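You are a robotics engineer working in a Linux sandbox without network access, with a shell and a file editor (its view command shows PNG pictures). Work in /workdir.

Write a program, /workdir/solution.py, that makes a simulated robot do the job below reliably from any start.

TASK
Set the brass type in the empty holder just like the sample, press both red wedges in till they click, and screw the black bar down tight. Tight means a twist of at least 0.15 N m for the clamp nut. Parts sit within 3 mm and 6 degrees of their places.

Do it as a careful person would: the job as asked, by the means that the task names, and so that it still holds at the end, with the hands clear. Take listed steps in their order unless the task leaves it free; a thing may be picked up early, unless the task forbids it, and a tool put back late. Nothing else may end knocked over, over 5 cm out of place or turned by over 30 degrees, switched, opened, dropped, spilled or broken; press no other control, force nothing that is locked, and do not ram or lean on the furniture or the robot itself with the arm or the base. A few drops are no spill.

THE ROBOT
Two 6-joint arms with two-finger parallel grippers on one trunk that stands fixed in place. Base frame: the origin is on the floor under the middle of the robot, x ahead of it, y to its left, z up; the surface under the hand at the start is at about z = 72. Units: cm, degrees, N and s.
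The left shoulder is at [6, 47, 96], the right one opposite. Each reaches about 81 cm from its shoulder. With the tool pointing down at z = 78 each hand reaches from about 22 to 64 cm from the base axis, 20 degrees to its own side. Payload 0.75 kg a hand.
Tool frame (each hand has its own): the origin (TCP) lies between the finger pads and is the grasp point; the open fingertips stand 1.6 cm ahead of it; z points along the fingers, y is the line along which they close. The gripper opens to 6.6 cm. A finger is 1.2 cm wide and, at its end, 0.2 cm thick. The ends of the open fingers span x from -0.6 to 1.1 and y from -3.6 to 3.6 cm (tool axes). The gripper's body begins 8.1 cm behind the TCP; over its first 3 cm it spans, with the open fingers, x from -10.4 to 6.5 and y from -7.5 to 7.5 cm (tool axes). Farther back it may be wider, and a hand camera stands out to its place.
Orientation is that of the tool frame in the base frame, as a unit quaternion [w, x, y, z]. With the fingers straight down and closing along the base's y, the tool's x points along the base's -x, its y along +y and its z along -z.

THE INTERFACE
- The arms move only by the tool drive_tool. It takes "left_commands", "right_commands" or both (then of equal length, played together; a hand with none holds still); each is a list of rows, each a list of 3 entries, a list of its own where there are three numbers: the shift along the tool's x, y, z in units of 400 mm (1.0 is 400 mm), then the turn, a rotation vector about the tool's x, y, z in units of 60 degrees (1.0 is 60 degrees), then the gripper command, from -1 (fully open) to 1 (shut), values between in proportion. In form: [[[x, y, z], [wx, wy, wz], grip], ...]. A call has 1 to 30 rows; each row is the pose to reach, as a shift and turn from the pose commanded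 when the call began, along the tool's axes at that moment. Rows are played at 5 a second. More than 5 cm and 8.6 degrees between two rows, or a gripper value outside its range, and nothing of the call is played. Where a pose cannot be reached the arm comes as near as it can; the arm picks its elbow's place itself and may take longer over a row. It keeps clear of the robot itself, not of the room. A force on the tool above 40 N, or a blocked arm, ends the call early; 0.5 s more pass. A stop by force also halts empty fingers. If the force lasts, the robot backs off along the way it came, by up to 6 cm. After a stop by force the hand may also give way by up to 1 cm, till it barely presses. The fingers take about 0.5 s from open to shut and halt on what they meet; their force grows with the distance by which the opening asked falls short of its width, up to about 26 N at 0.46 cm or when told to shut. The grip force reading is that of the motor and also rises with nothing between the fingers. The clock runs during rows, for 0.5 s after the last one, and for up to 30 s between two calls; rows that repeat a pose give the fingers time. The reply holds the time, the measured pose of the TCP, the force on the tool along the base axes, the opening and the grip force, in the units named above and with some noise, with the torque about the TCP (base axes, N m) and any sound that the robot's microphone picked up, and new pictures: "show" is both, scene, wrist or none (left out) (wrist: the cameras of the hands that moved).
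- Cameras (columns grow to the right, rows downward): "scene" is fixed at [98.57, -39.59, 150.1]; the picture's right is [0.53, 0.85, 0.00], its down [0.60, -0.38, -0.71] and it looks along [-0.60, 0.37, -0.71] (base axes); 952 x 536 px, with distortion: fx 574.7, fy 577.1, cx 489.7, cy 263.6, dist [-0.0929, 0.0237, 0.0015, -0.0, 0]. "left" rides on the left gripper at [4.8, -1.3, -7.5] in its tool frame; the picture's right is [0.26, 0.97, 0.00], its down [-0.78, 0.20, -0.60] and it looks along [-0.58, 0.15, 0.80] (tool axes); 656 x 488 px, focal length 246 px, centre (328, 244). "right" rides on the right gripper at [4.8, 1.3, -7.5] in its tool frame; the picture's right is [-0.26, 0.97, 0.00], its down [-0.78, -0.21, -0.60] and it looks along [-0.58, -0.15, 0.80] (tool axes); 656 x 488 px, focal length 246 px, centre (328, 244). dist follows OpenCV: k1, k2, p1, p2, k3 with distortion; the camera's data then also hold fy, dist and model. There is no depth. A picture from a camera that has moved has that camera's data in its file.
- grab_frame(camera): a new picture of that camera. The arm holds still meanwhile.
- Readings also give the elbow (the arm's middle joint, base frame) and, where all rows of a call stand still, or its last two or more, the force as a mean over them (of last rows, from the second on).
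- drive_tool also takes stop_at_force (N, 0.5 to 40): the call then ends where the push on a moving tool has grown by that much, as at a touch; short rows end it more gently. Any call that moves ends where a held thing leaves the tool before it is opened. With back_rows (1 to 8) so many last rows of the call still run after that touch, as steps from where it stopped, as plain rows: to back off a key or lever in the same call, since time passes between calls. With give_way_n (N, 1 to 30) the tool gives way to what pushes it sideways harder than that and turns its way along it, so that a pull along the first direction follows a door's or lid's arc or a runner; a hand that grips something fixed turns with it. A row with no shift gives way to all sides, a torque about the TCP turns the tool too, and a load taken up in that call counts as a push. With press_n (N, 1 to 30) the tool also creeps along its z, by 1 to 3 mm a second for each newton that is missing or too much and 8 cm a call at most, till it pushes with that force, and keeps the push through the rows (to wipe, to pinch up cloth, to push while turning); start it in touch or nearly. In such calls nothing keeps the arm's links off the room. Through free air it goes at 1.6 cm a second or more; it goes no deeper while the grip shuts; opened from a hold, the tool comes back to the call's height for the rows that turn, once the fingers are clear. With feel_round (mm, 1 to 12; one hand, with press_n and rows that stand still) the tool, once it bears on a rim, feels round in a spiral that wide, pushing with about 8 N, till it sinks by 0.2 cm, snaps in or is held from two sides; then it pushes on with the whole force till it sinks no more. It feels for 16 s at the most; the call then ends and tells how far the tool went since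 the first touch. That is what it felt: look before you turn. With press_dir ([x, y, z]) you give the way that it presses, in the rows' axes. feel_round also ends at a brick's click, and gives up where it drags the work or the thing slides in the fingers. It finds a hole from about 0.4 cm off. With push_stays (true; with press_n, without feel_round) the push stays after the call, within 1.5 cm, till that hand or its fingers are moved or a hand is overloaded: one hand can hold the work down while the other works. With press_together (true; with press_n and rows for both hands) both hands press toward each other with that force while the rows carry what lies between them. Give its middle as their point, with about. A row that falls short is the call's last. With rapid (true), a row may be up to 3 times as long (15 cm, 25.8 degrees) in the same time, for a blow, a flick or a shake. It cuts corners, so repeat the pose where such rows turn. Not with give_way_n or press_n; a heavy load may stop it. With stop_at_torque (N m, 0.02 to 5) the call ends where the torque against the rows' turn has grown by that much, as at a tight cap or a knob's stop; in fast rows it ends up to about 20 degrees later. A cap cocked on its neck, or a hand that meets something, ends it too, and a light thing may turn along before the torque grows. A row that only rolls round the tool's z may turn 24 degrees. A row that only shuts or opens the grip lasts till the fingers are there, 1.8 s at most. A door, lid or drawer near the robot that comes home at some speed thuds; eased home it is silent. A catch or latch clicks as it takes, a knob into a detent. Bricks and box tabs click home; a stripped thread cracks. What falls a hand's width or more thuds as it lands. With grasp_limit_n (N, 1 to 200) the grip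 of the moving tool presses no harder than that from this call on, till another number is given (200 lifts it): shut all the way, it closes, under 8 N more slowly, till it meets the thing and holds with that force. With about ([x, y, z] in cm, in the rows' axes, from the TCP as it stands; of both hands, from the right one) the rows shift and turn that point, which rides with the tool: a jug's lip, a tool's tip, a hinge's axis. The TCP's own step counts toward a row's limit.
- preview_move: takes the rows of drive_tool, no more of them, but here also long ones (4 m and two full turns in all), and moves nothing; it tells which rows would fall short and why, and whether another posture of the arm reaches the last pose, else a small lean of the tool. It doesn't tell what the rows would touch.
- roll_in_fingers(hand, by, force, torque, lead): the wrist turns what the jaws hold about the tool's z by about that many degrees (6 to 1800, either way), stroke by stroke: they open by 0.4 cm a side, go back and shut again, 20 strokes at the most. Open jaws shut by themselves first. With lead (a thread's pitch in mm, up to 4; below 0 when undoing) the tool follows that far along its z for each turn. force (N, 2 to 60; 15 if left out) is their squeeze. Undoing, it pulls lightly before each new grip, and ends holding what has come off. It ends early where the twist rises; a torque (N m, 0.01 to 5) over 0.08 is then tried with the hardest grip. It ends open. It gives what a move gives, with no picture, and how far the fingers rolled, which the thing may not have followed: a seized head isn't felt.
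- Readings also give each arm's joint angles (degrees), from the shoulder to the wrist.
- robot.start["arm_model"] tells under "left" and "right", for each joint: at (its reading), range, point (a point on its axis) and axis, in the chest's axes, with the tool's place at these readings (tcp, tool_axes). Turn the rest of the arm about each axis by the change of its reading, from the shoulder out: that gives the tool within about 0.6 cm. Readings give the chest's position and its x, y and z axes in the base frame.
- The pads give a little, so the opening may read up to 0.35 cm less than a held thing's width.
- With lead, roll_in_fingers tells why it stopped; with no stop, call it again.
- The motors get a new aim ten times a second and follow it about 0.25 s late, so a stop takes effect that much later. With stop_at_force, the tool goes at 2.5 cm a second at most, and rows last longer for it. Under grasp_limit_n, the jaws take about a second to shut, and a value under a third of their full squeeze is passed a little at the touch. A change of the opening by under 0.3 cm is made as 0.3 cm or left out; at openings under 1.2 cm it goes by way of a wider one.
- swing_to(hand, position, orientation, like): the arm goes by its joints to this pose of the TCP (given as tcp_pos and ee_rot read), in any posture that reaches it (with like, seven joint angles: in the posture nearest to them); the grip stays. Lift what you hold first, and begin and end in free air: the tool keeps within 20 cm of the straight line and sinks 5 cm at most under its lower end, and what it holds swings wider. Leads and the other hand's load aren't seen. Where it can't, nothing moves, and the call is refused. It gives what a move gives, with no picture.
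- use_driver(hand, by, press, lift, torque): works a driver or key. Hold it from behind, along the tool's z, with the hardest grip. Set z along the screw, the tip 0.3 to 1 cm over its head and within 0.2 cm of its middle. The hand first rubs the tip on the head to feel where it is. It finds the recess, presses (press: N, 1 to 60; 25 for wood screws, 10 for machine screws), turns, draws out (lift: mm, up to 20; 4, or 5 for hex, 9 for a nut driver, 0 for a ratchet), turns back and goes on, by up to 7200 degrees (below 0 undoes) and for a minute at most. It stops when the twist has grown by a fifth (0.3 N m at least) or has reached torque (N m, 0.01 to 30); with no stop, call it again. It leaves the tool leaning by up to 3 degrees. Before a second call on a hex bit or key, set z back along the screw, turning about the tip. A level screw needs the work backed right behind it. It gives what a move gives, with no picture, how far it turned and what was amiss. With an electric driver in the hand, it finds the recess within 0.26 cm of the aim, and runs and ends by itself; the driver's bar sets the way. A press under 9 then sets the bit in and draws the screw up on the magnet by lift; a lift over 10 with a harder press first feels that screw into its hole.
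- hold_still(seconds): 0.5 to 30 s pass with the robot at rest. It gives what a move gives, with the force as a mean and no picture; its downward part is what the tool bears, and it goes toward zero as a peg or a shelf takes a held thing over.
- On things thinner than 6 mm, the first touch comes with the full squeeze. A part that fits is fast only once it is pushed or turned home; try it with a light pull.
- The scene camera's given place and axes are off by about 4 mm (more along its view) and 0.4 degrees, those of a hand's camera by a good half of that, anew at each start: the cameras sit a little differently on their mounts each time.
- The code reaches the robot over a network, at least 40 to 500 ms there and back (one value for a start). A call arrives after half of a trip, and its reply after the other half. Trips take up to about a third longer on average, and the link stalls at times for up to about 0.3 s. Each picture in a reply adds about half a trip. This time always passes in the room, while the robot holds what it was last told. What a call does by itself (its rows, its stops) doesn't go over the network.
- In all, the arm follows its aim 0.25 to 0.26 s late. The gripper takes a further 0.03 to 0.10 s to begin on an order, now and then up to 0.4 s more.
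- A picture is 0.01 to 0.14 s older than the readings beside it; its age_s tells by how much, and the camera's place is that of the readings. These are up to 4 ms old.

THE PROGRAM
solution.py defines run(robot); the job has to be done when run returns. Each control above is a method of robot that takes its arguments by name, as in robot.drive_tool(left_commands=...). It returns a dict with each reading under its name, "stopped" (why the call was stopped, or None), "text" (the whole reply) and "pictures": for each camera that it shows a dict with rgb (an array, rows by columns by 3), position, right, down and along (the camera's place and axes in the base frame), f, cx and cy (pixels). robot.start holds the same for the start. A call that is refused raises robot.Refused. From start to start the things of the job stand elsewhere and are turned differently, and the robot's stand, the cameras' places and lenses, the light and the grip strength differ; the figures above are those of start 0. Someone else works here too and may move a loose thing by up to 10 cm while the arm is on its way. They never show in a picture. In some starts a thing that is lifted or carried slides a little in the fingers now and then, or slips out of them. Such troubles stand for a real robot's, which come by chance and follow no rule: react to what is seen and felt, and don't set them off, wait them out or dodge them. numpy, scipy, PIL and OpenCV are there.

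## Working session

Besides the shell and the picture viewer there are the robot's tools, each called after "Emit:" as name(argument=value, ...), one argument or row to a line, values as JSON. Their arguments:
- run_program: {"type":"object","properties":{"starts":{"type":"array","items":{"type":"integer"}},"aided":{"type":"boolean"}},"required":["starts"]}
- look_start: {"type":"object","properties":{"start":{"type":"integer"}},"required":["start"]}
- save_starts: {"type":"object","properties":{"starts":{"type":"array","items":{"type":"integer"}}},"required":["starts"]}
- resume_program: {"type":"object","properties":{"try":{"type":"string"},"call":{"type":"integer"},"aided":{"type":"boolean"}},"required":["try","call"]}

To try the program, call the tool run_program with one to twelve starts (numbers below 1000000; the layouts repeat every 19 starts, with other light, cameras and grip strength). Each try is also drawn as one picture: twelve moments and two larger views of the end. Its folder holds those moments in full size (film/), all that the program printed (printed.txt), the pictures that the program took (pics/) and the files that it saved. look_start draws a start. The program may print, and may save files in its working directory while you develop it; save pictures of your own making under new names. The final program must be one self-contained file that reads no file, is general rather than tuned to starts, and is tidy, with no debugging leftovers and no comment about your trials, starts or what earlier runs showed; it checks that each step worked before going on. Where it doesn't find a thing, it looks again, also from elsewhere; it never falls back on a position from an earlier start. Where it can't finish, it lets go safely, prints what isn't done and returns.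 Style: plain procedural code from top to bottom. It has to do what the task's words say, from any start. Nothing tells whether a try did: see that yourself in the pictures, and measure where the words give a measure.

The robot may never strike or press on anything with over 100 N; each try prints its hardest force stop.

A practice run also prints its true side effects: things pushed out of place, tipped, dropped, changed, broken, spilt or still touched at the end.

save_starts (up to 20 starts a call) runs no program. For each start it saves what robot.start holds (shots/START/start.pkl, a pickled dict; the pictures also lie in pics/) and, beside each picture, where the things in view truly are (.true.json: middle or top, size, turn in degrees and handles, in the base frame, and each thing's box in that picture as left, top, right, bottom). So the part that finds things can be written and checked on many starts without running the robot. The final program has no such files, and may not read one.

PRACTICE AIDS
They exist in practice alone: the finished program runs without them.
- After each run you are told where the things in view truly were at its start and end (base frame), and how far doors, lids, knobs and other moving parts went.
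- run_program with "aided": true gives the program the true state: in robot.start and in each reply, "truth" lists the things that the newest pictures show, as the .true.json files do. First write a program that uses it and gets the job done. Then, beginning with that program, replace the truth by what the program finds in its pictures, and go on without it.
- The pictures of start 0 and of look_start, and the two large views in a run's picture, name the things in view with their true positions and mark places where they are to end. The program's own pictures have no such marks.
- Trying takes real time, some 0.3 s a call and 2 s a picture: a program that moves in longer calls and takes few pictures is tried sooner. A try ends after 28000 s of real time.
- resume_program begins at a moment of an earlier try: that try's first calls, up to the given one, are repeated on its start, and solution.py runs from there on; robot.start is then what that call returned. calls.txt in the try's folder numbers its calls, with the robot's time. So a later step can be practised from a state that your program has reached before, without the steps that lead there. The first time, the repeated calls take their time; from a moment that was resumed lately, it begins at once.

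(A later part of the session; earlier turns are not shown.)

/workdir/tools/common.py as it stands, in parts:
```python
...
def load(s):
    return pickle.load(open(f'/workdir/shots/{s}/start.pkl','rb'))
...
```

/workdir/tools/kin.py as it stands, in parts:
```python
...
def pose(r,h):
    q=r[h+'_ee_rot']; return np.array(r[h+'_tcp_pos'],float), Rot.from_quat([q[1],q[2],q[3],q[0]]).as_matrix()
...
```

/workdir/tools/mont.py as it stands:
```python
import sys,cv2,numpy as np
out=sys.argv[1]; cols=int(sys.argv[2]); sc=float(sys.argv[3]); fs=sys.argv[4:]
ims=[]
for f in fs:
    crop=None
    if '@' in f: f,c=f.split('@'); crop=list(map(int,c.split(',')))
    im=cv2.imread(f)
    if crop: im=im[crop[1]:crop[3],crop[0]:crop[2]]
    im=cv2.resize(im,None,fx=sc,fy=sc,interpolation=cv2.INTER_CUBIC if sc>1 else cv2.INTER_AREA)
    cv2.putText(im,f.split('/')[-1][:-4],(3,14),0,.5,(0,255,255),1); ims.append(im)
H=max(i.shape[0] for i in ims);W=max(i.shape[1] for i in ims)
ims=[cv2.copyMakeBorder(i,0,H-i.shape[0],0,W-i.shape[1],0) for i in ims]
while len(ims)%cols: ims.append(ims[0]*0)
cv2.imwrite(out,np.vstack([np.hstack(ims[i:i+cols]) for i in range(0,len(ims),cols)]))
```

```bash
cd /workdir; cat $(ls -d runs/*/ | tail -1)printed.txt | tail -48 | cut -c1-220
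```

```text
8 view left t22.2 rt3.1 [48.  3. 78.] err [-4.26  5.82 -4.14] dq [   3.6   -0.4    6.4  -13.8    8.7 -103.4] F [-0.1, 0.1, 0.5] w 6.35 0.1 stops so far: 3, the hardest at 52 N stopped in row 5 (left hand): the force on t
9 view left t28.1 rt7.3 [51.  10.5 78. ] err [-2.29 -2.65 -0.75] dq [-3.1  1.  -0.3 -1.5 -0.3  1.2] F [0.2, -8.5, -2.5] w 6.54 0.1 stops so far: 3, the hardest at 52 N
10 view left t34.8 rt8.0 [44.5   8.22 80.78] err [ 0.39  0.38 -0.78] dq [ 0.5  1.1 -0.3  0.4 -0.4 -0.9] F [1.8, -2.1, -1.2] w 6.59 0.1 stops so far: 3, the hardest at 52 N
11 view left t37.6 rt4.1 [42.  7. 82.] err [ 0.36  0.39 -0.78] dq [ 0.4  1.   0.1  1.7 -0.7 -2.2] F [1.2, -2.1, -1.9] w 6.59 0.1 stops so far: 3, the hardest at 52 N
12 view left t39.0 rt2.1 [39.  7. 76.] err [0.4  0.01 0.62] dq [ 0.2 -0.6  0.4  2.9 -0.4 -3.1] F [0.3, 0.8, 0.6] w 6.59 0.1 stops so far: 3, the hardest at 52 N
13 view left t45.8 rt6.9 [38.95  8.67 76.2 ] err [ 0.01 -0.03  0.24] dq [-0.1 -0.3  0.2  0.  -0.2  0.6] F [-2.9, 2.1, 0.5] w 6.59 0.1 stops so far: 3, the hardest at 52 N
14 view left t47.9 rt3.5 [39.  7. 78.] err [-0.1  -0.14  0.31] dq [-0.2 -0.5  0.4 -0.3 -0.4  0.8] F [-1.6, -0.2, 0.9] w 6.59 0.1 stops so far: 3, the hardest at 52 N
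15 view left t49.4 rt2.3 [39.  7. 76.] err [ 0.42 -0.34  0.57] dq [-0.  -0.4 -0.4 -0.7 -0.3  0.3] F [1.0, -0.4, 0.8] w 6.59 0.0 stops so far: 3, the hardest at 52 N
16 view left t52.1 rt3.7 [37.  7. 78.] err [ 0.48  0.1  -0.66] dq [ 0.6  1.2 -0.7 -0.6 -0.3  0.8] F [2.0, -1.9, -1.3] w 6.59 0.1 stops so far: 3, the hardest at 52 N
17 view left t58.8 rt7.6 [35.97  6.99 76.04] err [0.49 0.34 0.27] dq [ 0.6 -0.5  0.6  0.2 -0.6 -0.9] F [-1.8, 2.3, 0.5] w 6.59 0.0 stops so far: 3, the hardest at 52 N
18 view left t60.2 rt3.1 [36.  7. 76.] err [0.52 0.27 0.23] dq [ 0.7 -0.3  0.1  0.  -0.3 -0.6] F [-1.3, 2.0, 0.3] w 6.59 0.0 stops so far: 3, the hardest at 52 N
19 view left t66.9 rt7.1 [39.81 19.46 83.73] err [ 0.02 -0.18 -0.54] dq [ 0.2  1.2 -0.3 -1.9 -0.1  2.5] F [1.9, -2.2, -0.6] w 6.59 0.1 stops so far: 3, the hardest at 52 N
20 view left t68.1 rt2.1 [40. 20. 84.] err [ 0.02 -0.25 -0.49] dq [ 0.   1.  -0.  -2.5 -0.4  2.8] F [1.2, -1.6, -1.0] w 6.59 0.1 stops so far: 3, the hardest at 52 N
21 type left t70.0 rt2.6 [50.9 22.5 78. ] err [-0.1  -0.17 -0.01] dq [ 0.1  0.2  0.3 -2.   0.   1.4] F [-2.1, 0.6, 1.4] w 6.59 0.0 stops so far: 3, the hardest at 52 N
22 type left t71.7 rt2.2 [48.8 33.  78. ] err [-0.13 -0.11 -0.89] dq [ 0.3  1.6 -0.1 -2.3  0.   2.1] F [2.1, 0.7, -2.0] w 6.59 0.1 stops so far: 3, the hardest at 52 N
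23 type left t73.2 rt2.1 [43.2 33.4 78. ] err [ 0.03 -0.16 -0.65] dq [ 0.3  1.5 -0.2 -3.   0.1  2.3] F [2.0, -0.1, -1.7] w 6.59 0.0 stops so far: 3, the hardest at 52 N
24 type left t74.8 rt3.0 [38.1 25.3 78. ] err [ 0.31 -0.01 -0.15] dq [ 0.5  0.8 -0.4 -2.1  0.5  2.1] F [1.3, -0.4, -1.6] w 6.59 0.0 stops so far: 3, the hardest at 52 N
25 type left t76.5 rt2.6 [37.9 35.3 78. ] err [ 0.27 -0.41 -0.65] dq [-0.1  2.  -0.6 -3.8  0.2  3. ] F [1.2, -0.3, -1.7] w 6.59 0.0 stops so far: 3, the hardest at 52 N
26 type left t78.0 rt2.4 [40.  40.9 78. ] err [-0.14 -0.57 -0.21] dq [-0.2  0.6  0.6 -3.4  0.1  2.8] F [-1.7, -1.2, 0.3] w 6.59 0.0 stops so far: 3, the hardest at 52 N
27 type left t80.5 rt3.4 [59.9 33.1 78. ] err [-0.3   0.23  0.01] dq [ 0.5 -0.4  1.4 -1.9 -0.3  1.7] F [-3.4, -0.1, 1.4] w 6.59 0.1 stops so far: 3, the hardest at 52 N
28 type left t82.5 rt3.7 [57.2 16.9 78. ] err [-0.11  0.05  0.35] dq [ 0.2 -0.4  0.3 -0.8  0.4  0.6] F [-3.0, 1.2, 1.1] w 6.59 0.0 stops so far: 3, the hardest at 52 N
29 type left t84.6 rt2.7 [43.9  7.5 78. ] err [ 0.16  0.23 -0.87] dq [ 0.4  1.2 -0.3 -1.2 -0.3  1.3] F [2.6, -1.9, -1.7] w 6.59 0.0 stops so far: 3, the hardest at 52 N
30  left t86.7 rt2.0 [36. 14. 92.] err [ 0.51  0.19 -0.65] dq [ 0.7  0.7  0.3 -0.3 -1.4  0.7] F [1.7, -2.1, -0.8] w 6.59 0.0 stops so far: 3, the hardest at 52 N
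31 fing left t88.5 rt3.1 [36. 14. 92.] err [ 0.46  0.23 -0.67] dq [ 0.7  0.7  0.4 -0.3 -1.3  0.7] F [2.3, -2.2, -0.5] w 5.0 0.0 stops so far: 3, the hardest at 52 N
32 fing left t90.3 rt2.9 [36. 14. 92.] err [ 0.42  0.28 -0.66] dq [ 0.7  0.7  0.4 -0.3 -1.2  0.7] F [1.6, -1.0, -1.1] w 3.31 0.1 stops so far: 3, the hardest at 52 N
33 fing left t92.0 rt2.2 [36. 14. 92.] err [ 0.36  0.34 -0.68] dq [ 0.7  0.7  0.4 -0.3 -1.   0.7] F [1.8, -0.3, -0.6] w 2.51 0.0 stops so far: 3, the hardest at 52 N
34 fing left t93.9 rt2.9 [36. 14. 92.] err [ 0.43  0.28 -0.63] dq [ 0.7  0.6  0.5 -0.3 -1.2  0.7] F [1.1, -1.2, 0.4] w 1.69 0.0 stops so far: 3, the hardest at 52 N
35 fing left t95.7 rt2.4 [36. 14. 92.] err [ 0.34  0.33 -0.63] dq [ 0.7  0.6  0.5 -0.3 -1.   0.7] F [0.0, -0.1, -0.5] w 0.8 0.0 stops so far: 3, the hardest at 52 N
36 fing left t97.4 rt2.1 [36. 14. 92.] err [ 0.39  0.28 -0.61] dq [ 0.7  0.6  0.5 -0.3 -1.2  0.7] F [1.0, -0.9, -1.3] w 0.0 20.6 stops so far: 3, the hardest at 52 N
37 fing left t99.5 rt3.0 [36. 14. 92.] err [ 0.29  0.35 -0.6 ] dq [ 0.7  0.6  0.5 -0.3 -0.9  0.7] F [0.7, -1.0, -0.8] w 6.59 0.1 stops so far: 3, the hardest at 52 N
38 gripper right t103.7 rt5.4 [36. -6. 95.] err [-0.29 -0.41 -1.32] dq [-0.1  0.9  0.8 -0.4 -0.1  0.2] F [-2.2, -1.2, 0.6] w 6.59 0.0 stops so far: 3, the hardest at 52 N
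39 gripper right t105.3 rt3.5 [38. -2. 90.] err [-0.44 -0.58 -1.36] dq [-0.   0.7  1.2  0.1 -0.1 -0.7] F [-1.9, -2.1, 0.9] w 6.59 0.0 stops so far: 3, the hardest at 52 N
40 gripper right t107.4 rt3.9 [46. -2. 95.] err [-0.25 -0.15 -1.5 ] dq [ 0.1  0.9  1.  -0.3 -0.4 -0.6] F [-3.2, -2.3, 0.1] w 6.59 0.0 stops so far: 3, the hardest at 52 N
41  left t109.8 rt2.0 [36. 34. 92.] err [-0.08 -0.06 -0.57] dq [ 0.4  0.5  0.8 -1.2 -1.2  1. ] F [2.1, -0.7, 0.4] w 6.59 0.1 stops so far: 3, the hardest at 52 N
42  right t112.0 rt2.0 [ 45. -15.  90.] err [-0.17 -0.25 -1.93] dq [-0.2  2.3 -0.   0.4  0.1 -0.6] F [2.4, 2.1, -0.2] w 6.59 0.1 stops so far: 3, the hardest at 52 N
43 view right t113.6 rt2.4 [ 50. -12.  80.] err [-0.65 -0.87 -1.21] dq [-0.3  0.5  1.5 -0.2 -0.  -0.3] F [-2.1, -2.6, 0.2] w 6.59 0.0 stops so far: 3, the hardest at 52 N
44 view right t116.1 rt3.4 [ 45. -10.  80.] err [-0.5  -0.79 -2.26] dq [-0.2  2.2  0.6 -0.1 -0.5 -0.1] F [2.2, 2.1, -1.9] w 6.59 0.0 stops so far: 3, the hardest at 52 N
45 view right t117.9 rt2.5 [ 40. -20.  88.] err [-0.38 -0.2  -1.71] dq [ 0.2  2.1  0.3 -0.1 -0.3 -0.3] F [1.8, 1.2, -1.0] w 6.59 0.1 stops so far: 3, the hardest at 52 N
46 view right t122.0 rt4.5 [ 53. -27.  88.] err [-0.66 -0.12 -1.23] dq [ 0.1  0.8  0.9 -0.3 -0.2 -0.5] F [-2.7, -0.7, 0.1] w 6.59 0.1 stops so far: 3, the hardest at 52 N
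47 view right t123.5 rt2.6 [ 53. -27.  82.] err [-0.38 -0.01 -0.58] dq [ 0.1  0.5  0.2 -0.3  0.   0.1] F [0.4, -0.4, 0.9] w 6.59 0.0 stops so far: 3, the hardest at 52 N
48 view right t128.1 rt4.6 [ 52.78 -23.85  79.27] err [-3.79 -4.25 -2.35] dq [-7.1 -0.4  1.6 29.6  8.3 65.8] F [-1.0, -0.6, 0.0] w 6.59 0.1 stops so far: 4, the hardest at 52 N stopped in row 20 (right hand): the force o
49 view right t132.4 rt5.0 [ 53. -34.  80.] err [-5.07  7.14 -2.28] dq [ 10.    1.9   0.9  -3.9   2.2 -13.1] F [-3.3, -0.4, 1.4] w 6.54 0.0 stops so far: 5, the hardest at 52 N stopped in row 19 (right hand): the arm was
50 view right t134.3 rt3.8 [ 44. -34.  78.] err [ 0.25  0.19 -0.36] dq [ 0.2  1.  -0.7  0.5 -0.2 -1.4] F [2.5, 0.5, -1.5] w 6.59 0.1 stops so far: 5, the hardest at 52 N
51 view right t135.9 rt2.5 [ 44. -24.  77.] err [-0.07 -0.14  0.13] dq [ 0.1 -0.4  0.5  0.3 -0.5 -1.7] F [-1.6, -1.4, 0.6] w 6.59 0.1 stops so far: 5, the hardest at 52 N
52 view right t142.6 rt6.6 [ 46.23 -17.81  75.66] err [ 0.05 -0.5  -0.18] dq [-0.2  0.1  0.5 -2.2 -0.2  1.5] F [-1.2, -2.0, 0.3] w 6.59 0.0 stops so far: 5, the hardest at 52 N
53 view right t145.2 rt4.7 [ 48.4 -14.9  77. ] err [ 0.05 -0.27 -0.2 ] dq [ 0.1  0.3  0.2 -2.2  0.2  1.6] F [-2.6, -1.7, 1.2] w 6.59 0.1 stops so far: 5, the hardest at 52 N
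54 view right t151.9 rt7.9 [ 38.26 -26.07  75.29] err [ 0.52  0.1  -0.26] dq [ 0.2  0.9 -1.  -0.3 -0.9 -1.3] F [3.0, 0.8, -0.7] w 6.57 0.0 heard: thud, thud, thud stops so far: 5, the hardest at 52 N
55 view right t154.5 rt5.5 [ 38.  -29.5  76. ] err [ 0.3   0.13 -0.24] dq [ 0.3  0.8 -0.7  1.1 -0.5 -2.2] F [1.2, 0.6, -2.2] w 6.59 0.1 stops so far: 5, the hardest at 52 N
```

```bash
cd /workdir; cat > tools/ex.py <<'E'
import pickle,sys,cv2,os
d=sys.argv[1]
L=pickle.load(open(d+'/log.pkl','rb'));os.makedirs(d+'/x',exist_ok=True)
for i,r in enumerate(L):
    for c,p in r.get('pictures',{}).items():
        if 'rgb' in p: cv2.imwrite(f'{d}/x/{i}{c[0]}.png',p['rgb'][...,::-1])
E
python3 tools/ex.py runs/004_start0; P=runs/004_start0/x; ls $P | tr '\n' ' '; python3 tools/mont.py v/m.png 3 1 $P/{2,3,4,5,9,11,12,14,15}l.png;  python3 tools/mont.py v/m2.png 3 1 $P/{38,39,40}r.png $P/{31,34,36}l.png
```

```text
11l.png 12l.png 14l.png 15l.png 16l.png 18l.png 20l.png 21l.png 22l.png 23l.png 24l.png 25l.png 26l.png 27l.png 28l.png 29l.png 2l.png 31l.png 32l.png 33l.png 34l.png 35l.png 36l.png 37l.png 38r.png 38s.png 39r.png 39s.png 3l.png 40r.png 40s.png 43r.png 44r.png 45r.png 46r.png 47r.png 49r.png 4l.png 50r.png 51r.png 53r.png 55r.png 5l.png 7l.png 8l.png 9l.png 
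```

View /workdir/v/m.png

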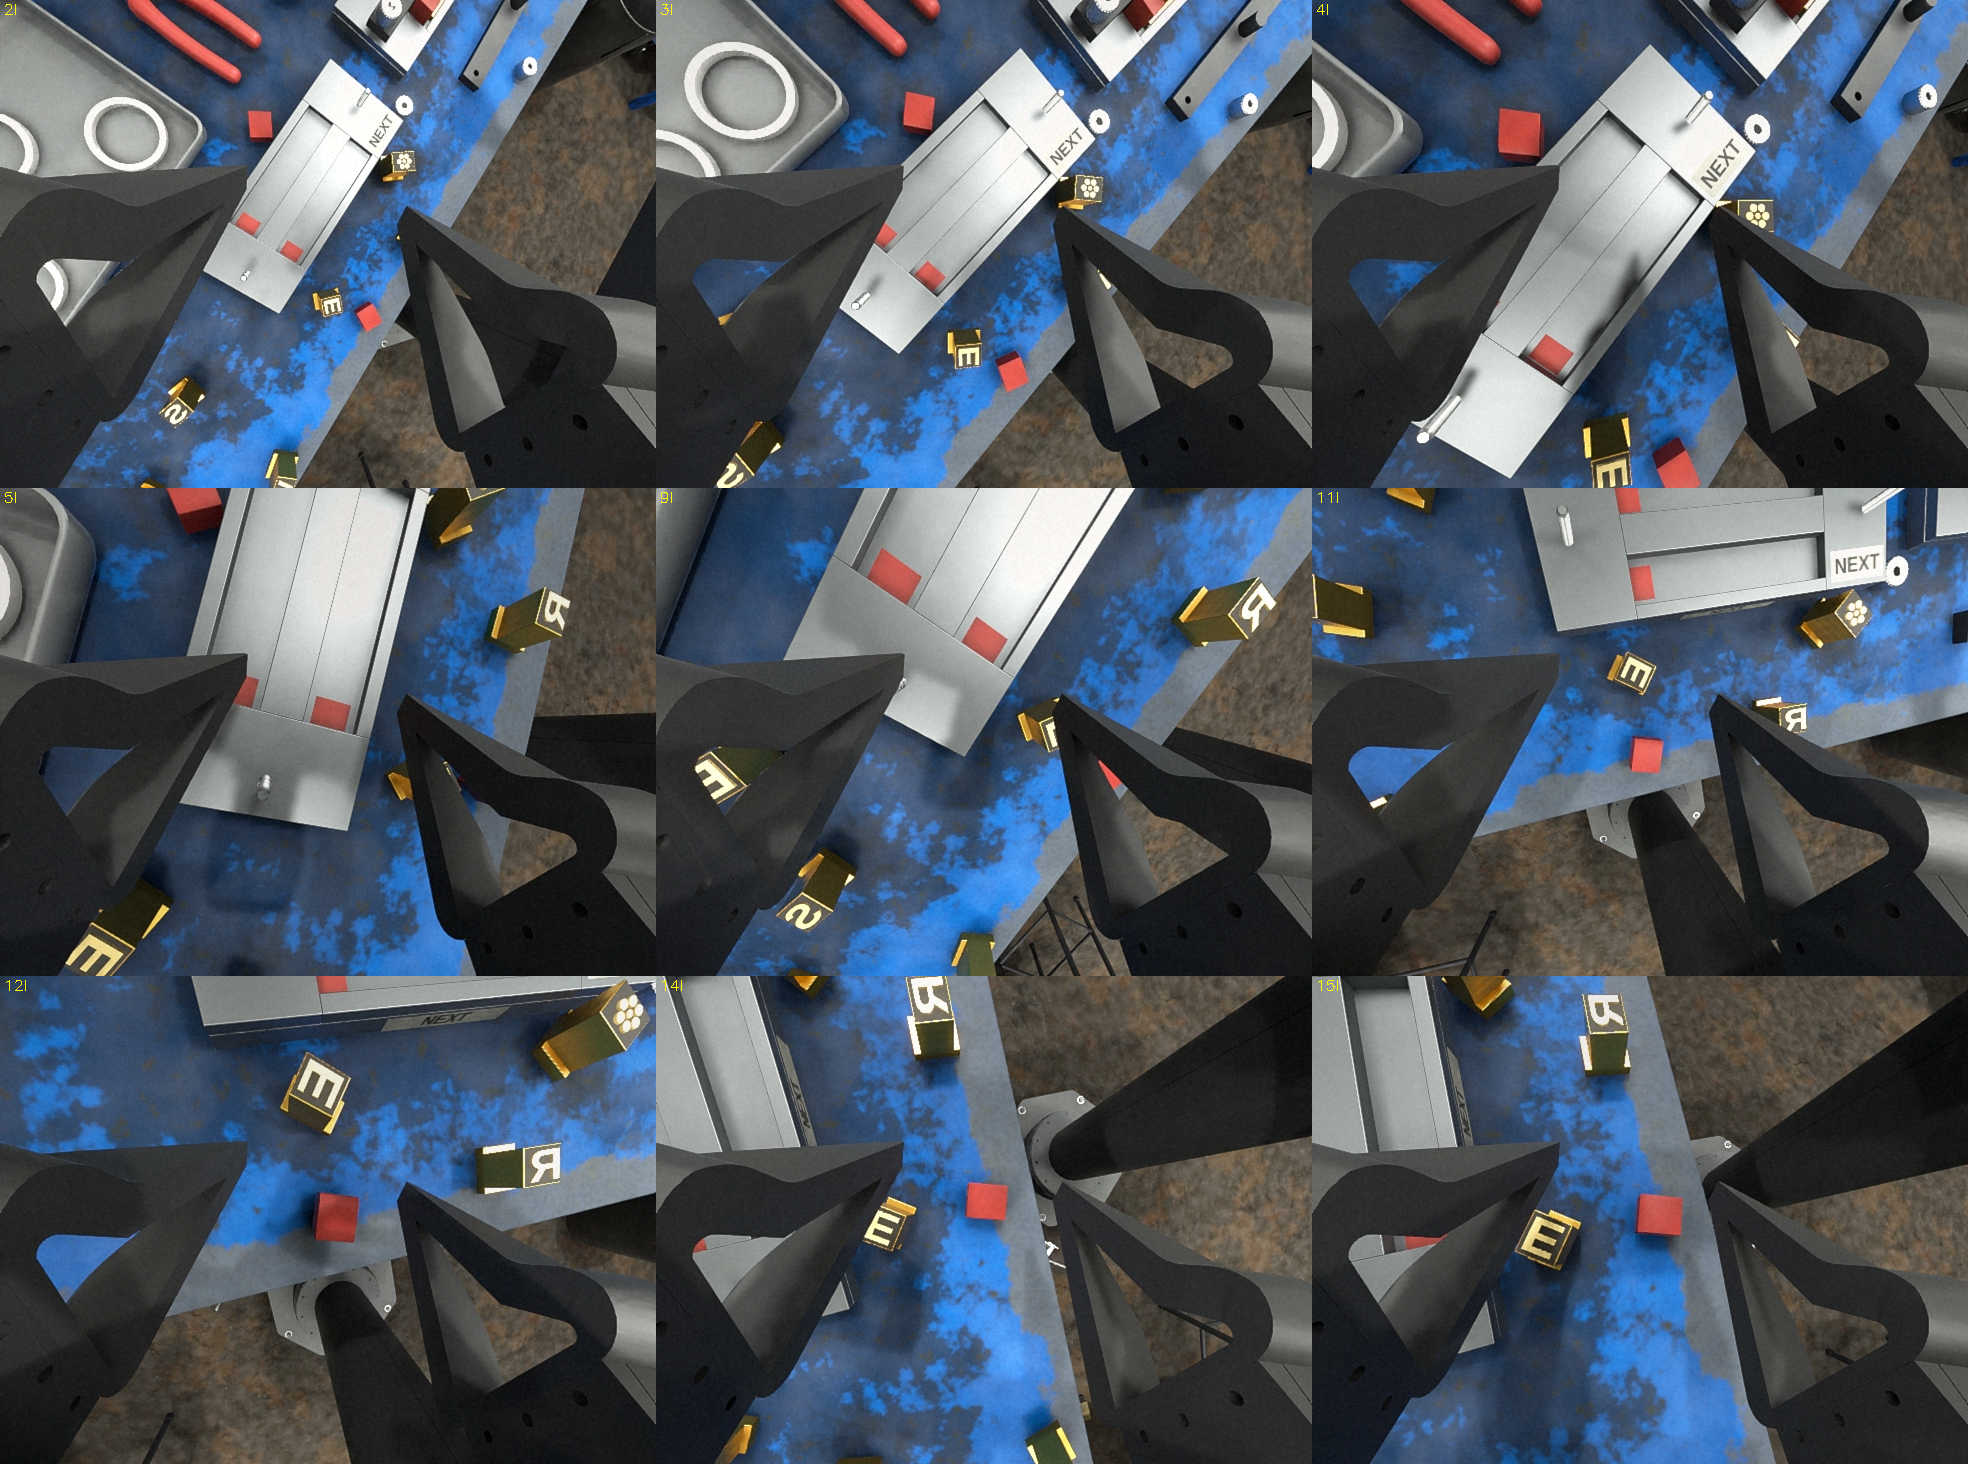

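View /workdir/v/m2.png

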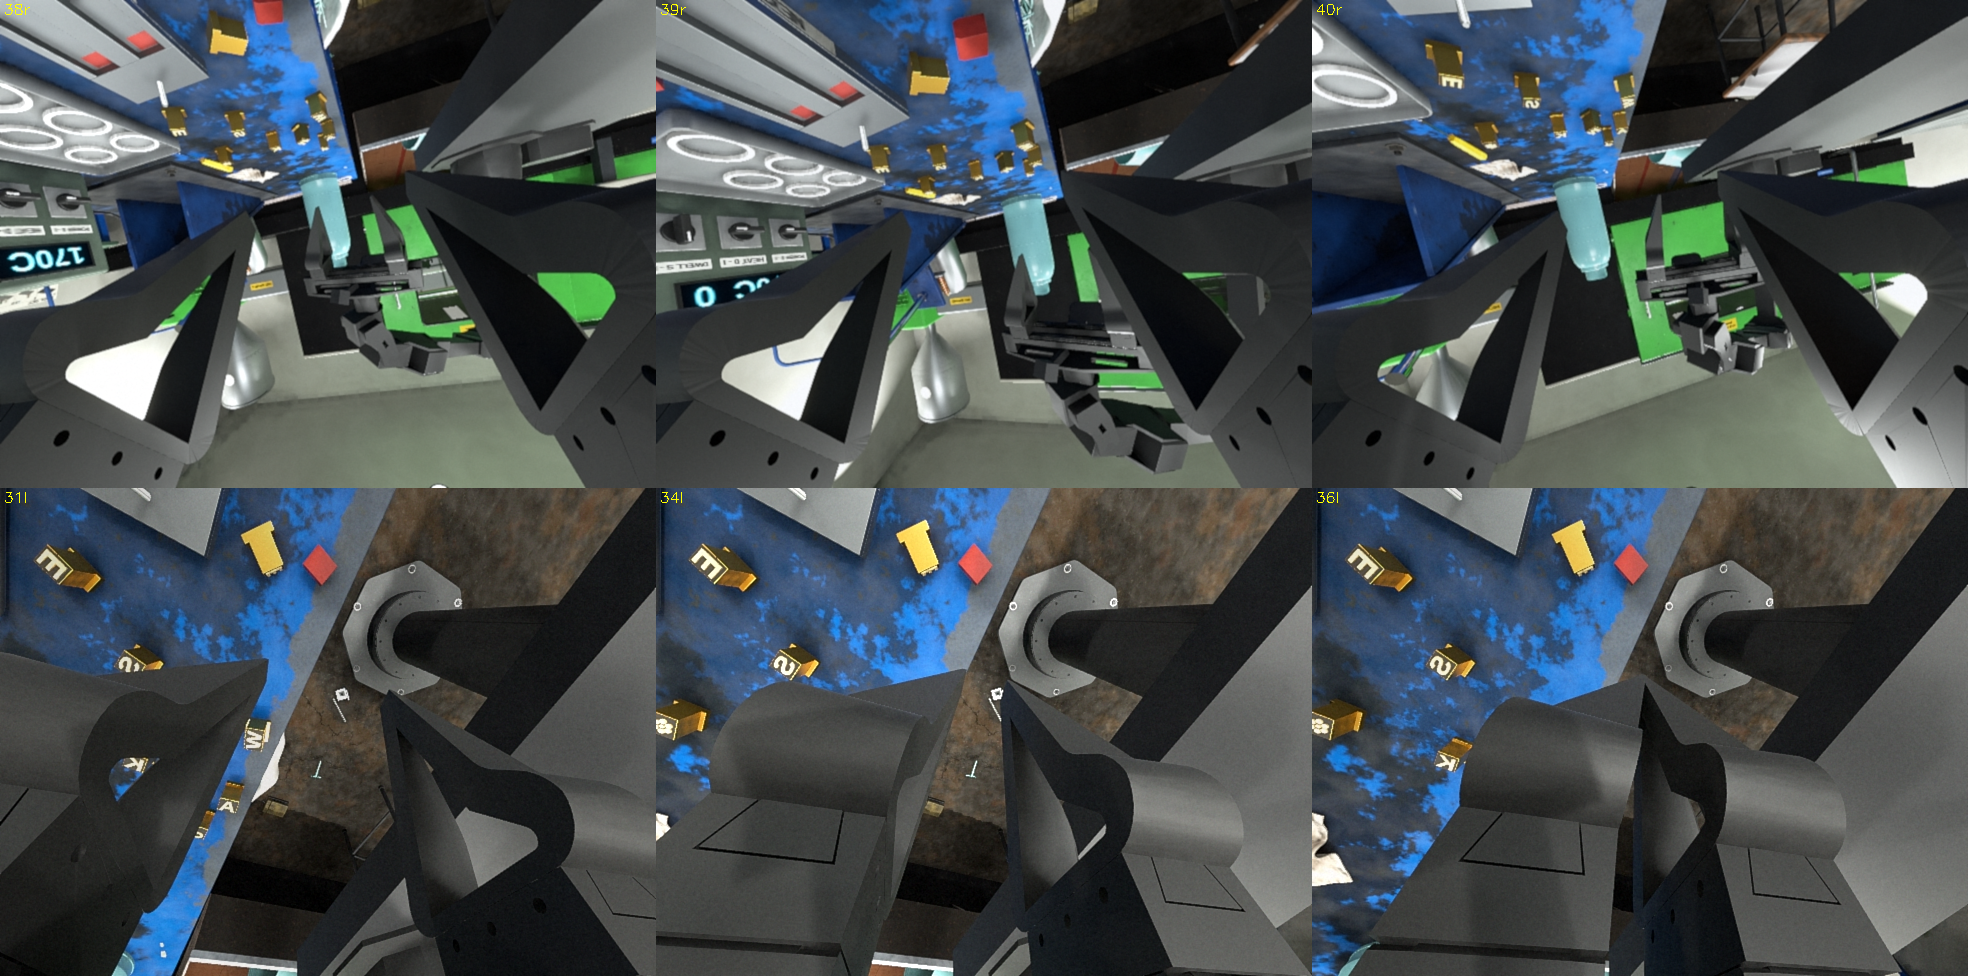

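```bash
cd /workdir; P=runs/004_start0/x; Q=runs/003_start0/pics; python3 tools/mont.py v/m.png 4 4 $P/38r.png@200,0,320,100 $P/39r.png@245,5,365,105 $P/12l.png@275,190,395,290 $P/15l.png@290,190,410,290 $P/4l.png@185,310,305,410 $P/4l.png@80,355,200,455 $P/9l.png@190,40,310,140 $P/31l.png@225,10,345,110 $Q/005_right.png@200,90,320,190 $Q/004_right.png@335,150,455,250 $Q/003_right.png@265,170,385,270 $Q/006_right.png@110,40,230,140 ; python3 tools/mont.py v/m2.png 3 1 $P/{18l,43r,44r,47r,50r,53r}.png
```

```text
(no output)
```

View /workdir/v/m.png

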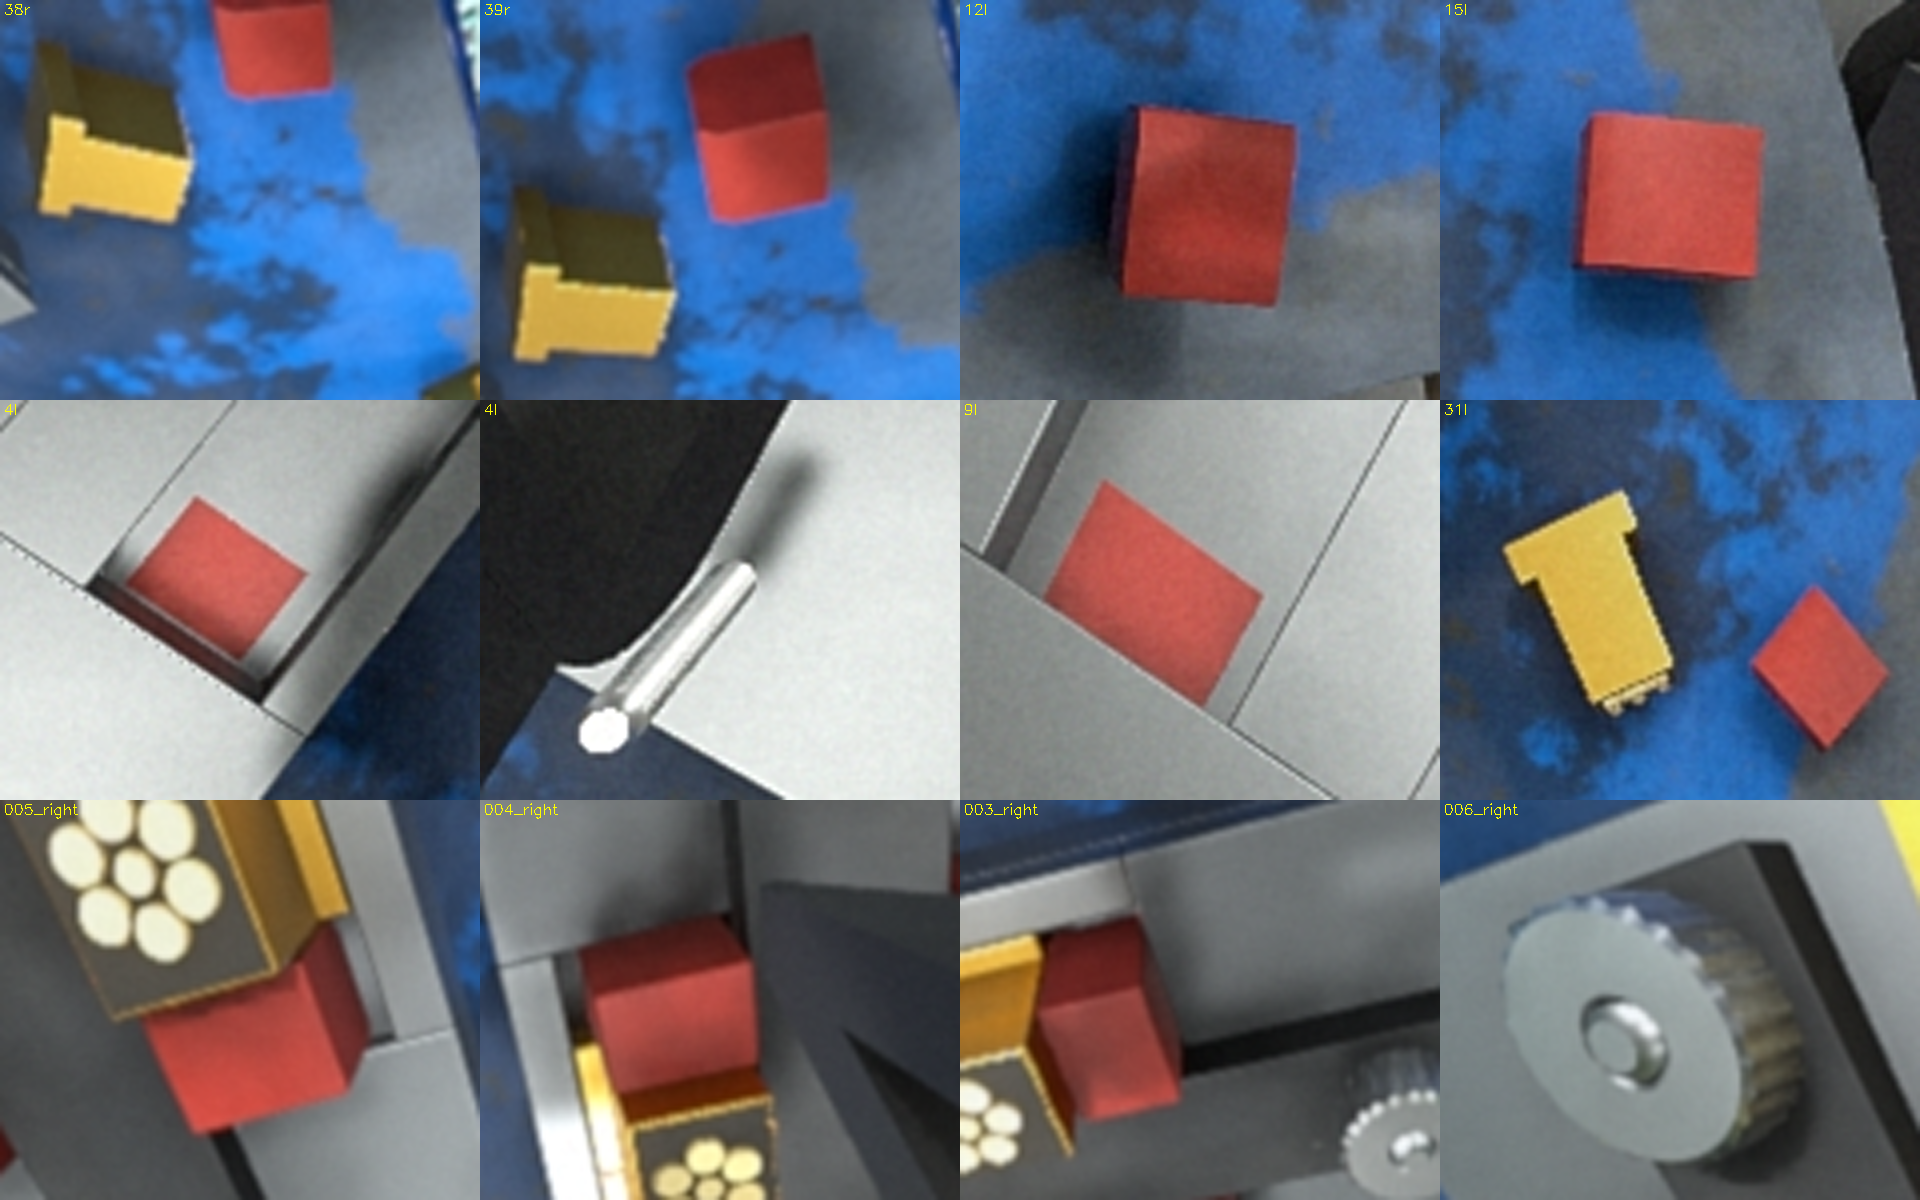

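View /workdir/v/m2.png

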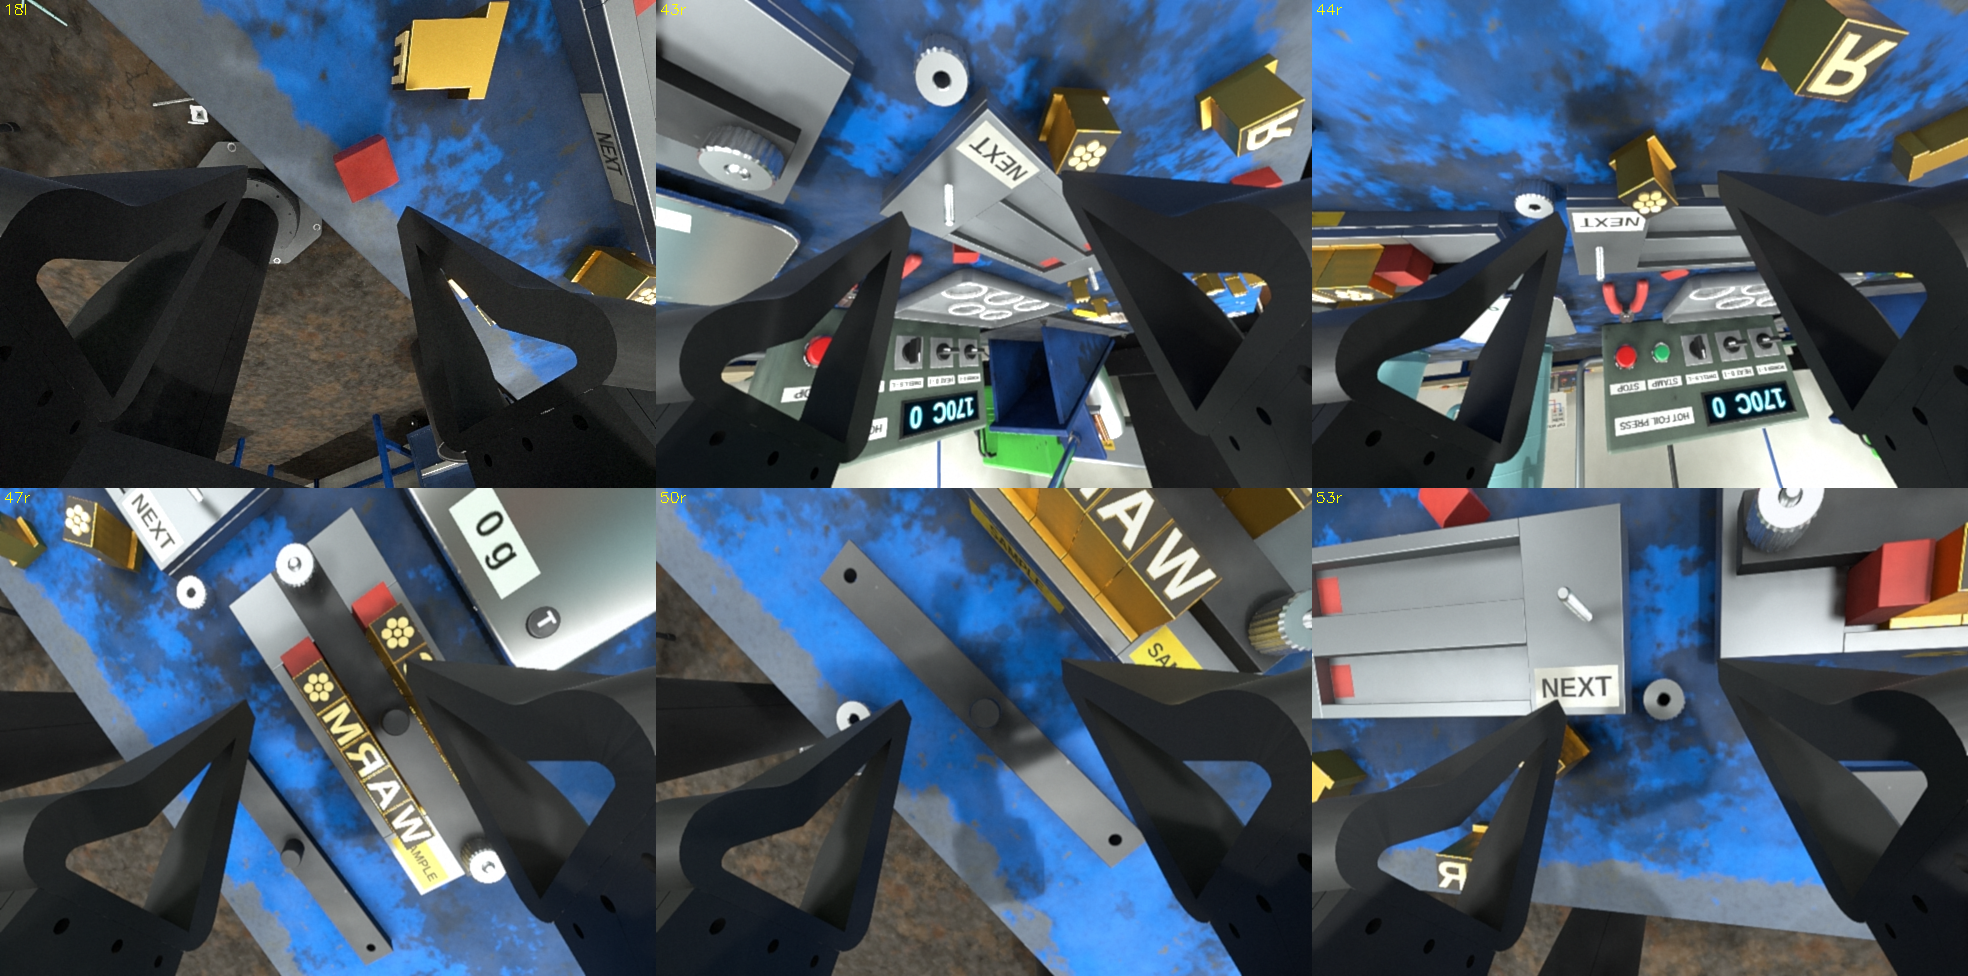

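```bash
cd /workdir; cat > tools/grid.py <<'E'
import sys,cv2,numpy as np
def grid(im,x0,y0,x1,y1,sc,step,gamma=1):
    c=(255*(im[y0:y1,x0:x1]/255.)**gamma).astype(np.uint8)
    c=cv2.resize(c,None,fx=sc,fy=sc,interpolation=cv2.INTER_CUBIC)
    for x in range(-(-x0//step)*step,x1,step):
        u=int((x-x0+.5)*sc); cv2.putText(c,str(x),(u-12,12),0,.42,(0,255,255),1)
        for y in range(-(-y0//step)*step,y1,step):
            v=int((y-y0+.5)*sc); cv2.drawMarker(c,(u,v),(0,255,255),cv2.MARKER_CROSS,5,1)
    for y in range(-(-y0//step)*step,y1,step): cv2.putText(c,str(y),(0,int((y-y0+.5)*sc)+4),0,.42,(0,255,255),1)
    return c
E
python3 - <<'E'
import sys; sys.path.insert(0,'/workdir/tools')
from grid import *
P='/workdir/runs/004_start0/x/'
ims=[grid(cv2.imread(P+f'{i}l.png'),0,150,656,488,2.2,20,.6) for i in (37,32,35)]
cv2.imwrite('/workdir/v/m.png',np.vstack(ims))
import pickle
L=pickle.load(open('/workdir/runs/004_start0/log.pkl','rb'))
from kin import *
for i,h in ((37,'left'),(3,'left'),(50,'right')):
    r=L[i];p,R=pose(r,h);c=r['pictures'][h];print(R.T@(c['position']-p),(R.T@np.array([c['right'],c['down'],c['along']]).T).T.round(4).tolist(),c['f'])
E
```

```text
[ 4.7522226  -1.27713715 -7.43821222] [[0.2546, 0.9671, 0.0004], [-0.7767, 0.2048, -0.5955], [-0.576, 0.1513, 0.8034]] 246.1
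[ 4.72664223 -1.29296299 -7.44280189] [[0.256, 0.9666, -0.0008], [-0.7747, 0.2046, -0.5982], [-0.5781, 0.1538, 0.8014]] 246.1
[ 4.82774749  1.07222592 -7.42321937] [[-0.2558, 0.9667, 0.0001], [-0.7755, -0.2053, -0.5969], [-0.5771, -0.1527, 0.8023]] 246.1
```

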